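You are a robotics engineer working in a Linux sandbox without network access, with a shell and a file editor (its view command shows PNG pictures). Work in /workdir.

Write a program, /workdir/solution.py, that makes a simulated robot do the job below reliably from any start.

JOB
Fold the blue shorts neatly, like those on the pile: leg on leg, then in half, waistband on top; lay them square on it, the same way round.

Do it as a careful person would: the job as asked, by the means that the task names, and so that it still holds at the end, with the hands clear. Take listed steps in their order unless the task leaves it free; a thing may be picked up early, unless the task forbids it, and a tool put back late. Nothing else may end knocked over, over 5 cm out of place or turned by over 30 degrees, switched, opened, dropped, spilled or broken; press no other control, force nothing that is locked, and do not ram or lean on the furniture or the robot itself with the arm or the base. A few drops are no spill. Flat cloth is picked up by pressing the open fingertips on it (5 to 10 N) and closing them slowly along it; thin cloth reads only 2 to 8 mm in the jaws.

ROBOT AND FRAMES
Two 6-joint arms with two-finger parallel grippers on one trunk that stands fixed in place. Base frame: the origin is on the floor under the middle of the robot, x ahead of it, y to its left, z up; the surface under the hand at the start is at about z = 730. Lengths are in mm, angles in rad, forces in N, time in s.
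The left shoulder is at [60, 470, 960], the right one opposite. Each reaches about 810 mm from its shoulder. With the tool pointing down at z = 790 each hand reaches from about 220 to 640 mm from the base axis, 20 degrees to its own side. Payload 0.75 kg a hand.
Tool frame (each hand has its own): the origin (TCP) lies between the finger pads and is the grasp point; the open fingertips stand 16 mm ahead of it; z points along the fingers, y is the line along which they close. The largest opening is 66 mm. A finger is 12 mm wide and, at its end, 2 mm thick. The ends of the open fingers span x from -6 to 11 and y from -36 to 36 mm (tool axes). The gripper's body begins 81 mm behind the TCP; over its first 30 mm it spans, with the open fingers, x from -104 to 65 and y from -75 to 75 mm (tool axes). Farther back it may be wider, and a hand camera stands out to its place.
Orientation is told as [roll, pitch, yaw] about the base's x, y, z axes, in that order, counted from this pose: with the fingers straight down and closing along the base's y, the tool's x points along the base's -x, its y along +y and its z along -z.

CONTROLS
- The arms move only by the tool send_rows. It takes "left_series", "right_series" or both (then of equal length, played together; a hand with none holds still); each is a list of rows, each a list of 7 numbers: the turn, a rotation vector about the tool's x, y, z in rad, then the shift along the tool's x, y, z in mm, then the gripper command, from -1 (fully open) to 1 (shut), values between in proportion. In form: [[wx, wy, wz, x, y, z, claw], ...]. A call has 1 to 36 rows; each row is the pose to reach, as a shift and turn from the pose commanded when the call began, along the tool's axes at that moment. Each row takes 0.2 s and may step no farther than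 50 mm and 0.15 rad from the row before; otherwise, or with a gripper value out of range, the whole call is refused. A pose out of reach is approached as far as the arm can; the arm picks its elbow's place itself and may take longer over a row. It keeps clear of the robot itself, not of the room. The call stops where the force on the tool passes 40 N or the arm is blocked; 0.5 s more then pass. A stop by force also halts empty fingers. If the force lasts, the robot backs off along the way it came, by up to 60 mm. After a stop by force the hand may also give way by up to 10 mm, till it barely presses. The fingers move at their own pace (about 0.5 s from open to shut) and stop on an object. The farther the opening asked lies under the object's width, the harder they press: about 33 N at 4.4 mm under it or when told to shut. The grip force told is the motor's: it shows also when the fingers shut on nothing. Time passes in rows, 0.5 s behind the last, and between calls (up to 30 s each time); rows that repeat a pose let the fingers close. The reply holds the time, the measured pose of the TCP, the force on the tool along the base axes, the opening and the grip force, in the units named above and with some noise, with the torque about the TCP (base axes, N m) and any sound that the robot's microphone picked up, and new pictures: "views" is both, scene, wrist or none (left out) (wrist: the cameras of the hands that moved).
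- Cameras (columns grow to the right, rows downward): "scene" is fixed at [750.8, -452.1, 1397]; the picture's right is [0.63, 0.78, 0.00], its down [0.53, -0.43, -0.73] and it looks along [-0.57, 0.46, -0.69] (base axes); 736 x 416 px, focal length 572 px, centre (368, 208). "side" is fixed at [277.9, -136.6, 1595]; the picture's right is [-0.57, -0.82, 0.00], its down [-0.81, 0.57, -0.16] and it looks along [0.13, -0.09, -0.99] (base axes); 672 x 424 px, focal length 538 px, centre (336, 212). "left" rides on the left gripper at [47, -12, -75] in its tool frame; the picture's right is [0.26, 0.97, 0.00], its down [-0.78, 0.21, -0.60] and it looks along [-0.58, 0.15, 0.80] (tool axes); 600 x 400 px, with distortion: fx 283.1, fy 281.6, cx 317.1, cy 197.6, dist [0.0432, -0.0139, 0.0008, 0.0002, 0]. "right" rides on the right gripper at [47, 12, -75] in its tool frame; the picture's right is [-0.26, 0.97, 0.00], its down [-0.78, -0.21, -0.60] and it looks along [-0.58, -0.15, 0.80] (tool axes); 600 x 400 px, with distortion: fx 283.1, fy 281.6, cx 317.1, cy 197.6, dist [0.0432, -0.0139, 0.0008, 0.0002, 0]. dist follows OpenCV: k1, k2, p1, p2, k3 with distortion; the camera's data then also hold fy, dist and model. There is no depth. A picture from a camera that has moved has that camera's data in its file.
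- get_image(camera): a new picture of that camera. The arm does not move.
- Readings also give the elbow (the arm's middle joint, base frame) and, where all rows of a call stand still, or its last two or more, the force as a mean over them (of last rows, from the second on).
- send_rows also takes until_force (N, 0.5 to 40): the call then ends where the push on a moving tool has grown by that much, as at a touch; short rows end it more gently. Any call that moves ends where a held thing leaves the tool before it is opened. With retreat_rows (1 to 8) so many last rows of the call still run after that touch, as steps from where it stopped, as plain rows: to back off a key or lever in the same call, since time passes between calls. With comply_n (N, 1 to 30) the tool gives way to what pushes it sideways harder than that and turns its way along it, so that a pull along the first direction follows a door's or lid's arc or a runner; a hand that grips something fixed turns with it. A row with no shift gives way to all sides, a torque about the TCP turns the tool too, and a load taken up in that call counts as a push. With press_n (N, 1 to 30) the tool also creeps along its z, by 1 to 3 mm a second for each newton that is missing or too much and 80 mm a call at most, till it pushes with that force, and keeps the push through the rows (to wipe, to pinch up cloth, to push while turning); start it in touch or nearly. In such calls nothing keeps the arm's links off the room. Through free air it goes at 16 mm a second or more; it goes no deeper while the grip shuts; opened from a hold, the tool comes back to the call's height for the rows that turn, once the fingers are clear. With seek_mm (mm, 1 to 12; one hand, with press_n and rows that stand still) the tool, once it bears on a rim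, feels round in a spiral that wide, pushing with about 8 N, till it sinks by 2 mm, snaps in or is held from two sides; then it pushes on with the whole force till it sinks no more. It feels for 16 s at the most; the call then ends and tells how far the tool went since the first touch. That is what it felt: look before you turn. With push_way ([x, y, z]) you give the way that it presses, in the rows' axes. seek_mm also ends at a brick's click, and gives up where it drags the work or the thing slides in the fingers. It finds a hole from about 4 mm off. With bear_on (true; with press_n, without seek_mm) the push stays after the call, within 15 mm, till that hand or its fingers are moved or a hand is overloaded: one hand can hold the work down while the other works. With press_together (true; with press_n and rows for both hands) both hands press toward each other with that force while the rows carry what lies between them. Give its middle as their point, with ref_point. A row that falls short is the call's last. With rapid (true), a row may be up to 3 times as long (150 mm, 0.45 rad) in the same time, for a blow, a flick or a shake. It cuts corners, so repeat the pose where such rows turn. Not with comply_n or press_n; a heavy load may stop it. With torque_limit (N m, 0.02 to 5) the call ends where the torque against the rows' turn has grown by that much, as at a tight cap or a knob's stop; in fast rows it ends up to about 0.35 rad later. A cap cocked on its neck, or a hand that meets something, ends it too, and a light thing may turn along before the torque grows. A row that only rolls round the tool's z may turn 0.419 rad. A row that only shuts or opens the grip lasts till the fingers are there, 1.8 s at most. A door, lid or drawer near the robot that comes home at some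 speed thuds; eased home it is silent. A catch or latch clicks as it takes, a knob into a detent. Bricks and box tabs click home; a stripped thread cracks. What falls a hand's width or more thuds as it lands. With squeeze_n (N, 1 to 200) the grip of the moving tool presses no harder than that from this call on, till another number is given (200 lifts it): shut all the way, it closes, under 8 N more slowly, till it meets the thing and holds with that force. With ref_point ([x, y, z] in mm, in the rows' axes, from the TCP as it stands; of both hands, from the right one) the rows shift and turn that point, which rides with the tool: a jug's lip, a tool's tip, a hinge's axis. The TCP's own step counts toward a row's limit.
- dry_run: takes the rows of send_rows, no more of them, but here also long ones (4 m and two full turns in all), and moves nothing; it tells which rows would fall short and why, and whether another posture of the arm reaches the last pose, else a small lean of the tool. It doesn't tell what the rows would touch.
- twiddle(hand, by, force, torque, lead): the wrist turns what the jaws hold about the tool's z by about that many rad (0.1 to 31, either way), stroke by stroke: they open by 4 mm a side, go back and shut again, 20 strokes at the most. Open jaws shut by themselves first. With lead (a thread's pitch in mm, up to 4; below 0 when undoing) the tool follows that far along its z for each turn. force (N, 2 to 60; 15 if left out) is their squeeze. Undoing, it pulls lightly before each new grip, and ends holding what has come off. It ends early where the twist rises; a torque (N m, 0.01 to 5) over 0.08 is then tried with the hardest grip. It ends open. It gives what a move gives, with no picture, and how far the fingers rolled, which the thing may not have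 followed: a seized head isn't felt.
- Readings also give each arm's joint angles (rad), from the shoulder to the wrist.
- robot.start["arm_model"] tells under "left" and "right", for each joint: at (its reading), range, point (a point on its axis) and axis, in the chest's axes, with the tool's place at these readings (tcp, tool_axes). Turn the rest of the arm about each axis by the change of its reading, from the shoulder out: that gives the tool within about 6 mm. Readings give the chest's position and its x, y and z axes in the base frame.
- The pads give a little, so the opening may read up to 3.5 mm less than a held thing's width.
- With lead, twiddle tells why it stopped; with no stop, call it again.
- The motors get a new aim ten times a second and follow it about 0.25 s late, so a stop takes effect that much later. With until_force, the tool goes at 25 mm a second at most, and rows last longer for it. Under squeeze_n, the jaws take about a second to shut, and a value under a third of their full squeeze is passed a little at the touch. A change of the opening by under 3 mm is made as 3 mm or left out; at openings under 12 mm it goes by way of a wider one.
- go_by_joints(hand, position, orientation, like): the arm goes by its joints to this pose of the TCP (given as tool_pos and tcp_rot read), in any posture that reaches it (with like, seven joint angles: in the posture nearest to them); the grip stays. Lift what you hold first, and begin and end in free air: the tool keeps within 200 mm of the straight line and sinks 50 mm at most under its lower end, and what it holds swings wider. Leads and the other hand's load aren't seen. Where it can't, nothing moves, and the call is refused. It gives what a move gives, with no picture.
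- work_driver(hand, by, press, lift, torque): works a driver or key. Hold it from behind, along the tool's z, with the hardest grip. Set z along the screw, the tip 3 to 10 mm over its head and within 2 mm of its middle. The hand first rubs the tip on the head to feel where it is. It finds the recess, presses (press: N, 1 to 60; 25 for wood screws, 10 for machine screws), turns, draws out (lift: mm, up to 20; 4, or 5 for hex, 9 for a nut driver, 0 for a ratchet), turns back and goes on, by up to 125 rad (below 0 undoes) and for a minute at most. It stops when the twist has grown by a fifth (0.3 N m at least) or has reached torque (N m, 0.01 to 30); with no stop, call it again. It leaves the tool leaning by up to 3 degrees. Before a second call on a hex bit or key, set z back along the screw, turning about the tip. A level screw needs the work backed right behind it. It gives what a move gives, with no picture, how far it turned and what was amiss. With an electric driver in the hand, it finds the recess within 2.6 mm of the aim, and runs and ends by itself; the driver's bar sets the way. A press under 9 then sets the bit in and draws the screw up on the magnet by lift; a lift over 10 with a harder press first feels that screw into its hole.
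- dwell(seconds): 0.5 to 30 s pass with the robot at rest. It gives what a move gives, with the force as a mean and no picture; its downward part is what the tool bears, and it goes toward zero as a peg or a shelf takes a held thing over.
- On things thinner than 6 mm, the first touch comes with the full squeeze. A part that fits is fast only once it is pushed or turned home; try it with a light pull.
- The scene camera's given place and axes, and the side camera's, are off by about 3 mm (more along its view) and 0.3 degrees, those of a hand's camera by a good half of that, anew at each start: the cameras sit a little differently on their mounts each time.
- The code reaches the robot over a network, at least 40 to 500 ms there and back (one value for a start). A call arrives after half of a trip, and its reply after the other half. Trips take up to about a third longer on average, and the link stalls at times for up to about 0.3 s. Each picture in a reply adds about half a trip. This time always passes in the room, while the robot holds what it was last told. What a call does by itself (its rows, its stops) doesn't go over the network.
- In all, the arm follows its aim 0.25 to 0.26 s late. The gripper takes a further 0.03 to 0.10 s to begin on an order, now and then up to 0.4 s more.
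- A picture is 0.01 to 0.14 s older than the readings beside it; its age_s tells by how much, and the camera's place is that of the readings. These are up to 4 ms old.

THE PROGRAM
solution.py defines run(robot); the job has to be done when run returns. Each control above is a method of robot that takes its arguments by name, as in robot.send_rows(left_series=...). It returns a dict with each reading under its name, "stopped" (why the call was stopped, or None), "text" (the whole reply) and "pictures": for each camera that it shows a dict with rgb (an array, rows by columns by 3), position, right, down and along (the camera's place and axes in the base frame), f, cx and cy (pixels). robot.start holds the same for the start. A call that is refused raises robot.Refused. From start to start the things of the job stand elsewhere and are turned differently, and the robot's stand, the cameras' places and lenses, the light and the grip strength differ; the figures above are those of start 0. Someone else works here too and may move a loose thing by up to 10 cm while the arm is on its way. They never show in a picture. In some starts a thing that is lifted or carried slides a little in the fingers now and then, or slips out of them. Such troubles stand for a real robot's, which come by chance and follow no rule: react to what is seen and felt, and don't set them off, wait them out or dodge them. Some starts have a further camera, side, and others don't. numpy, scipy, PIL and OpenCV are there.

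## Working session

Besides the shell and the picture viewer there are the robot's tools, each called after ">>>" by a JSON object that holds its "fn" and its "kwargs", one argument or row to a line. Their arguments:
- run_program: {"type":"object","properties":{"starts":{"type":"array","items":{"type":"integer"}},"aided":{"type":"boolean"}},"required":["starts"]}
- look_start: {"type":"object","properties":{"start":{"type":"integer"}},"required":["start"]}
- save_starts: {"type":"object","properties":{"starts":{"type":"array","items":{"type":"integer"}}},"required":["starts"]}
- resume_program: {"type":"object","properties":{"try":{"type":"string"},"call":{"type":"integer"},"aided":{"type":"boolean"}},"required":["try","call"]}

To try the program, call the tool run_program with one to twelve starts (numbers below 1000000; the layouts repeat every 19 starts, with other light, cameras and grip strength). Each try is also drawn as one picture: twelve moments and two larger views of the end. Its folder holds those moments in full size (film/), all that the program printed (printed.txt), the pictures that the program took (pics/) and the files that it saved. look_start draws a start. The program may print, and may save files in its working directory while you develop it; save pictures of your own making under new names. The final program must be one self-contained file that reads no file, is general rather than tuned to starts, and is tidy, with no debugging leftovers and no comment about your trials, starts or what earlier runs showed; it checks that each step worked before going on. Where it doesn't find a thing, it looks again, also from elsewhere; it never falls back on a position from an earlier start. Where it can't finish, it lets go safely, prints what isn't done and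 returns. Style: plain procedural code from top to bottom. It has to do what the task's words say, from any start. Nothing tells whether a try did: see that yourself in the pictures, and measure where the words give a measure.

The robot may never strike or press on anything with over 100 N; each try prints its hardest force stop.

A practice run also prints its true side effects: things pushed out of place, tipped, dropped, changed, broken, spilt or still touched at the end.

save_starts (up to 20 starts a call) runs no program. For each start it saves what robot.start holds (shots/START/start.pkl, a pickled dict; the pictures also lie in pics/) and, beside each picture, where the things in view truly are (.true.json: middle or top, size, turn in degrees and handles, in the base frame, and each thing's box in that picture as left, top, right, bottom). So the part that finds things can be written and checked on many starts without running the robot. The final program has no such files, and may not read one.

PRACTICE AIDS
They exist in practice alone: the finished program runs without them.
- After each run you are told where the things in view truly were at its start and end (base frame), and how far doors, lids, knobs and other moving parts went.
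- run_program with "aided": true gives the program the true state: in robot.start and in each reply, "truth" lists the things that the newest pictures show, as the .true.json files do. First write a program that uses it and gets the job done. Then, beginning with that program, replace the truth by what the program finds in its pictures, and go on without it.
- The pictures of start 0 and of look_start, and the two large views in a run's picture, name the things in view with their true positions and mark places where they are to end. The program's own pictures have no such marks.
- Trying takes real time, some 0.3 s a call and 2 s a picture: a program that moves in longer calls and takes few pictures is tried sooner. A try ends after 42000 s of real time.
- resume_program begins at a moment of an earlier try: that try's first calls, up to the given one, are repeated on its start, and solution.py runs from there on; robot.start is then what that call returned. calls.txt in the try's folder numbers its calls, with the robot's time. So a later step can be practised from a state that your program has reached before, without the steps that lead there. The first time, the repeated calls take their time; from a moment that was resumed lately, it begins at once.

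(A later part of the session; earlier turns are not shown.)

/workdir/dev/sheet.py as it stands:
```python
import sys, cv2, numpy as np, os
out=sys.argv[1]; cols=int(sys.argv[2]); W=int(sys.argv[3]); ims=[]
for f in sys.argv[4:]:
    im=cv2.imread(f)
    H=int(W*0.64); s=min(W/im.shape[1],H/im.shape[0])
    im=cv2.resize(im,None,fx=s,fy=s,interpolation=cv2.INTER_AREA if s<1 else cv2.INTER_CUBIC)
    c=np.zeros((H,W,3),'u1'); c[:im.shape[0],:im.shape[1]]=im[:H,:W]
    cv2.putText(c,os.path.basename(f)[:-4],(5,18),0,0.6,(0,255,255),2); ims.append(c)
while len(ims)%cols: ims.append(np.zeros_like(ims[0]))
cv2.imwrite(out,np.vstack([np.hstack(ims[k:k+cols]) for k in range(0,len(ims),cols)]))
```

```bash
cd /workdir; for r in runs/002* runs/003* runs/004*; do echo == $r; cat $r/log.txt $r/printed.txt 2>/dev/null | cut -c1-210 | grep -v "^      T" | head -48; done | head -150
```

```text
== runs/002_start13
== runs/003_start4
[1] look t=2.1 real=9 stop=None
    l p=[ 331.5  377.8 1122.9] d=[ 1.5 -2.2 -7.1] dr=[-0.2  1.1  0.1] F=[-1.3, 0.9, -5.3] w=66.1 gf=0.1
    r p=[ 330.9 -378.5 1124.5] d=[ 0.9  1.5 -5.5] dr=[ 0.5  1.  -0.1] F=[-0.2, -0.1, -4.6] w=66.1 gf=0.0
    T {'centre': [428.0, 40.0, 733.0], 'top_z': 748.0, 'own_corners': [[190.0, 357.0, 736.0], [190.0, -277.0, 736.0], [670.0, -158.0, 737.0], [669.0, 235.0, 740.0]], 'lies_open': 1.0, 'neck': [670.0, 40.0, 732.
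[2] above t=5.3 real=20 stop=None
    l p=[334.8 301.7 783.2] d=[ 4.8 -3.3  8.2] dr=[-0.7 -0.9 -0. ] F=[1.8, -0.5, 2.4] w=66.1 gf=0.0
    r p=[ 330.7 -379.6 1125.9] d=[ 0.7  0.4 -4.1] dr=[ 0.6  1.  -0.1] F=[1.5, 0.6, -3.3] w=66.1 gf=0.1
    T {'centre': [428.0, 40.0, 733.0], 'top_z': 748.0, 'own_corners': [[190.0, 357.0, 736.0], [190.0, -277.0, 736.0], [670.0, -158.0, 737.0], [669.0, 235.0, 740.0]], 'lies_open': 1.0, 'neck': [670.0, 40.0, 732.
[3] touch t=8.8 real=44 stop=None
    l p=[334.2 301.7 755.7] d=[ 4.2 -3.3  5.7] dr=[-0.6 -0.8 -0.1] F=[0.9, -0.5, 2.8] w=66.1 gf=0.1
    r p=[ 330.5 -380.  1126.8] d=[ 0.5  0.  -3.2] dr=[ 0.6  0.7 -0.1] F=[2.8, 0.8, -2.3] w=66.1 gf=0.0
    T {'centre': [428.0, 40.0, 732.0], 'top_z': 748.0, 'own_corners': [[190.0, 357.0, 736.0], [190.0, -277.0, 735.0], [670.0, -159.0, 736.0], [669.0, 235.0, 740.0]], 'lies_open': 1.0, 'neck': [670.0, 40.0, 732.
[4] press t=10.7 real=90 stop=None
    l p=[334.3 301.6 749.5] d=[ 4.3 -3.4 -0.5] dr=[-0.7 -1.  -0. ] F=[-3.3, 3.0, 19.5] w=66.1 gf=0.1
    r p=[ 330.5 -380.1 1127.2] d=[ 0.5 -0.1 -2.8] dr=[ 0.6  0.7 -0.2] F=[1.8, 0.8, -1.3] w=66.1 gf=0.0
    T {'centre': [428.0, 40.0, 732.0], 'top_z': 747.0, 'own_corners': [[191.0, 358.0, 735.0], [190.0, -278.0, 735.0], [670.0, -159.0, 736.0], [669.0, 235.0, 740.0]], 'lies_open': 1.0, 'neck': [670.0, 40.0, 732.
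    TEXT left joints allow a turn about the tool's z of: [3.491, -2.443]
[5] close t=25.5 real=318 stop=None
    l p=[334.4 300.1 748.5] d=[ 0.1 -1.5 -1. ] dr=[-0.7 -1.1 -0.1] F=[-0.8, 0.4, 10.8] w=4.6 gf=11.1
    r p=[ 330.3 -380.6 1129.1] d=[ 0.3 -0.6 -0.9] dr=[ 0.8  0.5 -0.2] F=[2.0, 1.3, -0.5] w=66.1 gf=0.0
    T {'centre': [427.0, 42.0, 733.0], 'top_z': 750.0, 'own_corners': [[208.0, 359.0, 735.0], [191.0, -278.0, 734.0], [668.0, -154.0, 735.0], [663.0, 240.0, 740.0]], 'lies_open': 1.0, 'neck': [667.0, 44.0, 732.
    TEXT left joints allow a turn about the tool's z of: [3.491, -2.443]
[6] lift t=27.7 real=349 stop=None
    l p=[321.8 299.8 815.9] d=[ -8.2   4.8 -14.1] dr=[ 0.4  0.7 -0. ] F=[-1.4, 0.9, -4.9] w=4.6 gf=10.1
    r p=[ 330.3 -380.6 1129.3] d=[ 0.3 -0.6 -0.7] dr=[ 0.7  0.3 -0.2] F=[2.1, 0.6, 0.4] w=66.1 gf=0.0
    T {'centre': [418.0, 52.0, 738.0], 'top_z': 815.0, 'own_corners': [[239.0, 365.0, 732.0], [194.0, -278.0, 734.0], [666.0, -135.0, 736.0], [644.0, 259.0, 741.0]], 'lies_open': 0.97, 'neck': [656.0, 63.0, 732
[7] lift2 t=30.4 real=386 stop=None
    l p=[324.7 207.1 934.7] d=[ -5.3   7.1 -15.3] dr=[ 0.8  0.5 -0. ] F=[-0.5, 1.8, -4.8] w=4.6 gf=10.8
    r p=[ 330.2 -380.7 1129.5] d=[ 0.2 -0.7 -0.5] dr=[ 0.7  0.3 -0.2] F=[1.8, 1.1, 0.3] w=66.1 gf=0.0
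    T {'centre': [412.0, 37.0, 761.0], 'top_z': 935.0, 'own_corners': [[319.0, 258.0, 829.0], [195.0, -278.0, 733.0], [665.0, -124.0, 736.0], [594.0, 262.0, 742.0]], 'lies_open': 0.81, 'neck': [640.0, 73.0, 732
[8] lift3 t=33.0 real=420 stop=None
    l p=[ 324.   156.2 1092.4] d=[-6.   6.2 -7.6] dr=[-0.  -0.3 -0.1] F=[-4.4, 7.0, -7.2] w=4.6 gf=11.0
    r p=[ 330.  -380.5 1129.9] d=[ 0.  -0.5 -0.1] dr=[ 0.7  0.3 -0.2] F=[1.7, 0.6, 0.4] w=66.1 gf=0.1
    T {'centre': [367.0, 38.0, 826.0], 'top_z': 1092.0, 'own_corners': [[298.0, 210.0, 985.0], [197.0, -278.0, 733.0], [609.0, -32.0, 735.0], [420.0, 289.0, 799.0]], 'lies_open': 0.59, 'neck': [507.0, 138.0, 73
== runs/004_start1
{'name': 'blue shorts', 'centre': [420.0, 82.0, 733.0], 'corners': [[181.0, 398.0, 737.0], [183.0, -236.0, 736.0], [662.0, -115.0, 737.0], [660.0, 277.0, 741.0]], 'top_z': 748.0, 'own_corners': [[181.0, 398.0, 
[1] above t=3.2 real=7 stop=None
    l p=[430.2 342.3 758.2] d=[ 3.2 -2.7  7.2] dr=[-0.2 -0.4 -0.2] F=[2.7, 0.3, 1.9] w=66.0 gf=0.1
    r p=[ 253.3 -480.3 1046.8] d=[ 3.3 -0.3 -3.2] dr=[0.8 0.2 0.1] F=[5.2, 0.4, 2.2] w=66.0 gf=0.1
    T {'centre': [420.0, 82.0, 733.0], 'top_z': 748.0, 'own_corners': [[181.0, 398.0, 737.0], [183.0, -236.0, 736.0], [662.0, -115.0, 737.0], [660.0, 277.0, 741.0]], 'lies_open': 1.0, 'neck': [662.0, 83.0, 732.
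[2] press t=4.6 real=22 stop=None
    l p=[430.3 342.1 748.1] d=[ 3.3 -2.9 -2.9] dr=[-0.2 -0.6 -0.2] F=[-0.6, 0.5, 8.4] w=65.8 gf=0.0
    r p=[ 253.  -480.3 1046.6] d=[ 3.  -0.3 -3.4] dr=[0.8 0.2 0.1] F=[4.5, 1.8, 1.4] w=66.0 gf=0.1
    T {'centre': [420.0, 82.0, 732.0], 'top_z': 748.0, 'own_corners': [[182.0, 399.0, 736.0], [183.0, -236.0, 736.0], [662.0, -116.0, 736.0], [660.0, 278.0, 740.0]], 'lies_open': 1.0, 'neck': [662.0, 83.0, 732.
    TEXT left joints allow a turn about the tool's z of: [3.316, -2.618]
[3] close t=12.7 real=200 stop=None
    l p=[430.5 339.  748. ] d=[ 3.4 -6.  -0.1] dr=[-0.9 -0.9 -0.2] F=[-0.2, -3.2, 9.2] w=7.0 gf=16.9
    r p=[ 251.8 -480.4 1045.9] d=[ 1.8 -0.4 -4.1] dr=[0.8 0.4 0.1] F=[3.3, 0.8, 1.7] w=66.0 gf=0.0
    T {'centre': [420.0, 100.0, 733.0], 'top_z': 757.0, 'own_corners': [[198.0, 415.0, 732.0], [191.0, -223.0, 735.0], [657.0, -97.0, 736.0], [656.0, 298.0, 739.0]], 'lies_open': 0.98, 'neck': [658.0, 102.0, 73
    TEXT left joints allow a turn about the tool's z of: [3.316, -2.618]
!! unreachable left [ 427. -192.  755.]
[4] arc1 t=14.6 real=235 stop=None
    l p=[423.  278.5 896.3] d=[ -4.    1.  -20.9] dr=[ 0.4  1.6 -0. ] F=[0.5, 0.3, -5.2] w=3.1 gf=33.7
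    r p=[ 251.6 -480.4 1045.8] d=[ 1.6 -0.4 -4.2] dr=[ 0.8  0.4 -0. ] F=[3.1, 0.6, 0.5] w=66.0 gf=0.0
    T {'centre': [421.0, 101.0, 751.0], 'top_z': 900.0, 'own_corners': [[333.0, 399.0, 732.0], [194.0, -221.0, 735.0], [665.0, -72.0, 736.0], [607.0, 314.0, 755.0]], 'lies_open': 0.86, 'neck': [647.0, 127.0, 73
Traceback (most recent call last):
  File "solution.py", line 122, in run
    goto(robot, "arc1", views="both", step=35, left=W[:3]); side(robot, "a1")
                                                            ~~~~^^^^^^^^^^^^^
  File "solution.py", line 97, in side
    try: r = robot.get_image(camera=c); log(tag + "_" + c, r)
                                        ~~~^^^^^^^^^^^^^^^^^^
  File "solution.py", line 23, in log
    s = f"[{S['n']}] {tag} t={r['t']:.1f} real={time.time()-S['t0']:.0f} stop={r.get('stopped')}"
                              ~^^^^^
KeyError: 't'
== runs/004_start4
{'name': 'blue shorts', 'centre': [428.0, 40.0, 733.0], 'corners': [[190.0, 357.0, 736.0], [190.0, -277.0, 736.0], [670.0, -158.0, 737.0], [669.0, 235.0, 740.0]], 'top_z': 748.0, 'own_corners': [[190.0, 357.0, 
[1] above t=3.3 real=8 stop=None
    l p=[570.5  45.1 751.3] d=[1.2 2.  1.7] dr=[0.4 0.5 0.1] F=[-11.0, 10.6, 1.7] w=66.1 gf=0.1
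    r p=[ 251.4 -479.8 1049.6] d=[ 1.4  0.2 -0.4] dr=[ 0.8 -0.3 -0.1] F=[5.0, 0.3, 1.3] w=66.1 gf=0.0
    T {'centre': [428.0, 40.0, 733.0], 'top_z': 748.0, 'own_corners': [[190.0, 357.0, 736.0], [190.0, -277.0, 736.0], [670.0, -159.0, 736.0], [669.0, 235.0, 740.0]], 'lies_open': 1.0, 'neck': [670.0, 40.0, 732.
[2] press t=5.1 real=36 stop=None
    l p=[573.5  42.2 749.3] d=[ 4.2 -0.9 -0.3] dr=[-0.1 -0.4 -0. ] F=[-11.6, 10.7, 7.8] w=66.1 gf=0.1
    r p=[ 251.1 -479.8 1049.4] d=[ 1.1  0.2 -0.6] dr=[ 0.8 -0.2 -0.1] F=[4.7, 0.4, 1.2] w=66.1 gf=0.0
    T {'centre': [430.0, 39.0, 732.0], 'top_z': 747.0, 'own_corners': [[193.0, 357.0, 735.0], [190.0, -277.0, 735.0], [670.0, -160.0, 735.0], [670.0, 233.0, 740.0]], 'lies_open': 1.0, 'neck': [671.0, 38.0, 732.
    TEXT left joints allow a turn about the tool's z of: [3.316, -2.793]
[3] close t=13.4 real=205 stop=None
    l p=[577.9  40.1 748.2] d=[ 8.5 -3.  -1.1] dr=[-0.8 -1.   0.2] F=[-8.1, 7.6, 8.5] w=2.3 gf=14.6
    r p=[ 250.  -480.  1049.2] d=[ 0.   0.  -0.8] dr=[ 0.8 -0.1 -0.1] F=[2.6, 0.5, -0.1] w=66.1 gf=0.2
    T {'centre': [431.0, 33.0, 732.0], 'top_z': 749.0, 'own_corners': [[207.0, 357.0, 734.0], [192.0, -276.0, 736.0], [669.0, -158.0, 736.0], [671.0, 202.0, 745.0]], 'lies_open': 0.99, 'neck': [667.0, 28.0, 732
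    TEXT left joints allow a turn about the tool's z of: [3.316, -2.793]
[4] above t=17.6 real=291 stop=None
    l p=[578.   40.  748.2] d=[ 8.6 -3.1 -1.1] dr=[-0.8 -1.   0.2] F=[-7.1, 5.8, 7.0] w=2.3 gf=14.8
    r p=[387.   10.9 818.7] d=[ -6.3 -28.2  67.8] dr=[ 0.2 -0.4 -0.2] F=[-7.4, -10.9, 1.2] w=66.1 gf=0.0
    T {'centre': [432.0, 33.0, 732.0], 'top_z': 749.0, 'own_corners': [[207.0, 356.0, 734.0], [192.0, -276.0, 736.0], [669.0, -158.0, 736.0], [671.0, 202.0, 745.0]], 'lies_open': 0.99, 'neck': [667.0, 28.0, 732
[5] press t=18.6 real=310 stop=None
    l p=[578.   39.9 748.2] d=[ 8.6 -3.2 -1.1] dr=[-0.8 -1.   0.2] F=[-6.0, 6.5, 8.3] w=2.3 gf=15.3
    r p=[387.3  11.7 819.1] d=[ -6.  -27.4  68.2] dr=[ 0.2 -0.4 -0.2] F=[-6.9, -10.4, 0.2] w=66.1 gf=0.1
    T {'centre': [432.0, 33.0, 732.0], 'top_z': 749.0, 'own_corners': [[207.0, 356.0, 734.0], [192.0, -276.0, 736.0], [669.0, -158.0, 736.0], [671.0, 202.0, 745.0]], 'lies_open': 0.99, 'neck': [667.0, 28.0, 732
    TEXT right hand out of reach, approached as far as the arm can: row 1 (row 1: the arm would meet the robot's body; short by 0.0 mm and 0.0 rad) | right joints allow a turn about the tool's z of: [2.443, 0.0
[6] close t=20.9 real=355 stop=None
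    l p=[578.1  39.9 748.2] d=[ 8.7 -3.2 -1.1] dr=[-0.8 -1.   0.2] F=[-5.2, 5.5, 7.2] w=2.3 gf=14.7
    r p=[387.1  11.  812.8] d=[ -6.4 -28.1  -6.3] dr=[-0.2 -0.2 -0.3] F=[-3.8, -7.5, 1.4] w=0.0 gf=22.4
    T {'centre': [432.0, 33.0, 732.0], 'top_z': 749.0, 'own_corners': [[207.0, 356.0, 734.0], [192.0, -276.0, 736.0], [669.0, -158.0, 736.0], [671.0, 202.0, 745.0]], 'lies_open': 0.99, 'neck': [667.0, 28.0, 732
    TEXT right hand out of reach, approached as far as the arm can: row 7 (row 7: the arm would meet the robot's body; short by 0.0 mm and 0.0 rad) | right joints allow a turn about the tool's z of: [2.443, 0.0
[7] up1 t=23.3 real=394 stop=None
    l p=[565.   45.8 857.8] d=[ -3.2  -2.7 -38.9] dr=[ 1.3  1.9 -0.6] F=[10.1, -7.8, -4.2] w=2.3 gf=14.8
    r p=[382.9   3.2 872.4] d=[ -9.2 -26.3 -24.3] dr=[-1.3  0.8  0.5] F=[5.2, 6.8, -2.5] w=0.0 gf=22.3
    T {'centre': [436.0, 35.0, 747.0], 'top_z': 858.0, 'own_corners': [[216.0, 342.0, 743.0], [201.0, -258.0, 744.0], [654.0, -108.0, 767.0], [655.0, 154.0, 759.0]], 'lies_open': 0.9, 'neck': [666.0, 29.0, 732.
Traceback (most recent call last):
  File "solution.py", line 140, in run
    goto(robot, tag, views="both", step=30, left=[w[0] for w in W], right=[w[1] for w in W]); side(robot, tag)
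                                                                                              ~~~~^^^^^^^^^^^^
  File "solution.py", line 97, in side
    try: r = robot.get_image(camera=c); log(tag + "_" + c, r)
                                        ~~~^^^^^^^^^^^^^^^^^^
  File "solution.py", line 23, in log
    s = f"[{S['n']}] {tag} t={r['t']:.1f} real={time.time()-S['t0']:.0f} stop={r.get('stopped')}"
                              ~^^^^^
KeyError: 't'
== runs/004_start8
{'name': 'blue shorts', 'centre': [428.0, -10.0, 733.0], 'corners': [[190.0, 307.0, 736.0], [190.0, -327.0, 736.0], [670.0, -208.0, 737.0], [669.0, 185.0, 740.0]], 'top_z': 748.0, 'own_corners': [[190.0, 307.0,
[1] above t=2.2 real=6 stop=None
    l p=[435.7 250.  760.7] d=[ 0.7 -2.   9.7] dr=[-0.4 -0.5 -0.1] F=[1.5, -1.0, 3.1] w=65.9 gf=0.0
    r p=[ 438.7 -268.2  757.4] d=[3.7 3.8 6.4] dr=[ 0.5 -0.5  0.2] F=[1.7, 1.2, 1.7] w=65.9 gf=0.0
    T {'centre': [428.0, -10.0, 733.0], 'top_z': 748.0, 'own_corners': [[190.0, 307.0, 736.0], [190.0, -327.0, 736.0], [670.0, -208.0, 737.0], [669.0, 185.0, 740.0]], 'lies_open': 1.0, 'neck': [670.0, -10.0, 73
[2] press t=3.7 real=19 stop=None
    l p=[435.  250.5 747. ] d=[ 0.  -1.5 -4. ] dr=[-0.4 -0.3 -0.1] F=[-1.1, 1.2, 3.8] w=65.9 gf=0.1
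    r p=[ 438.6 -268.5  755.8] d=[3.6 3.5 4.8] dr=[ 0.5 -0.5  0.2] F=[0.6, 1.8, 2.0] w=65.9 gf=0.0
    T {'centre': [428.0, -10.0, 732.0], 'top_z': 748.0, 'own_corners': [[190.0, 307.0, 736.0], [190.0, -327.0, 735.0], [670.0, -209.0, 736.0], [669.0, 185.0, 740.0]], 'lies_open': 1.0, 'neck': [670.0, -10.0, 73
    TEXT left joints allow a turn about the tool's z of: [3.491, -2.443]
[3] close t=6.6 real=85 stop=None
    l p=[436.6 247.5 747.2] d=[ 1.5 -4.5  0.2] dr=[-1.1 -0.7  0.3] F=[-2.3, 0.8, 8.4] w=6.5 gf=18.5
    r p=[ 438.1 -268.9  755.3] d=[3.1 3.1 4.3] dr=[ 0.5 -0.4  0.1] F=[1.1, -0.3, 1.7] w=65.9 gf=0.1
    T {'centre': [428.0, 0.0, 733.0], 'top_z': 747.0, 'own_corners': [[202.0, 318.0, 732.0], [195.0, -322.0, 735.0], [667.0, -197.0, 736.0], [665.0, 197.0, 739.0]], 'lies_open': 1.0, 'neck': [667.0, 1.0, 732.0]
    TEXT left joints allow a turn about the tool's z of: [3.491, -2.443]
[4] press t=8.2 real=129 stop=None
    l p=[436.8 247.5 747.4] d=[ 1.7 -4.5  0.4] dr=[-1.1 -0.7  0.3] F=[-2.1, 0.1, 6.6] w=6.5 gf=17.9
    r p=[ 438.7 -268.4  747.6] d=[ 3.7  3.6 -3.4] dr=[ 0.7 -0.6  0.3] F=[-2.3, -0.4, 9.2] w=65.9 gf=0.1
    T {'centre': [428.0, 0.0, 733.0], 'top_z': 747.0, 'own_corners': [[202.0, 319.0, 732.0], [195.0, -322.0, 735.0], [667.0, -197.0, 736.0], [665.0, 197.0, 739.0]], 'lies_open': 1.0, 'neck': [667.0, 1.0, 732.0]
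    TEXT right joints allow a turn about the tool's z of: [2.443, -3.491]
[5] close t=11.3 real=196 stop=None
    l p=[435.7 244.9 747.3] d=[ 0.6 -7.1  0.3] dr=[-1.3 -0.5  0.3] F=[-1.3, -3.9, 3.8] w=4.1 gf=10.0
    r p=[ 437.6 -259.2  748.3] d=[ 2.5 12.8  0.7] dr=[ 1.7 -1.1  0.2] F=[0.9, 8.0, 8.6] w=6.5 gf=18.4
    T {'centre': [428.0, -9.0, 733.0], 'top_z': 751.0, 'own_corners': [[204.0, 315.0, 734.0], [204.0, -326.0, 732.0], [664.0, -209.0, 736.0], [661.0, 186.0, 739.0]], 'lies_open': 0.98, 'neck': [663.0, -10.0, 73
    TEXT right joints allow a turn about the tool's z of: [2.443, -3.491]
[6] up1 t=13.4 real=239 stop=None
    l p=[427.7 198.9 872.5] d=[ -7.3   4.2 -22.8] dr=[ 0.7  1.9 -0. ] F=[-0.4, -0.6, -4.0] w=3.5 gf=8.6
    r p=[ 430.4 -214.6  873.1] d=[ -4.6   0.1 -22.2] dr=[-0.9  1.8  0.3] F=[-0.2, 0.5, -4.5] w=4.1 gf=9.6
```

```bash
cd /workdir; R=runs/016_start; python dev/sheet.py pics/s2.png 3 600 ${R}15/pics/040_left.png ${R}15/pics/041_left.png ${R}15/pics/044_left.png ${R}15/pics/040_right.png ${R}15/pics/051_scene.png ${R}15/pics/050_left.png ${R}15/pics/050_right.png ${R}8/pics/039_left.png ${R}8/pics/039_right.png
```

```text
(no output)
```

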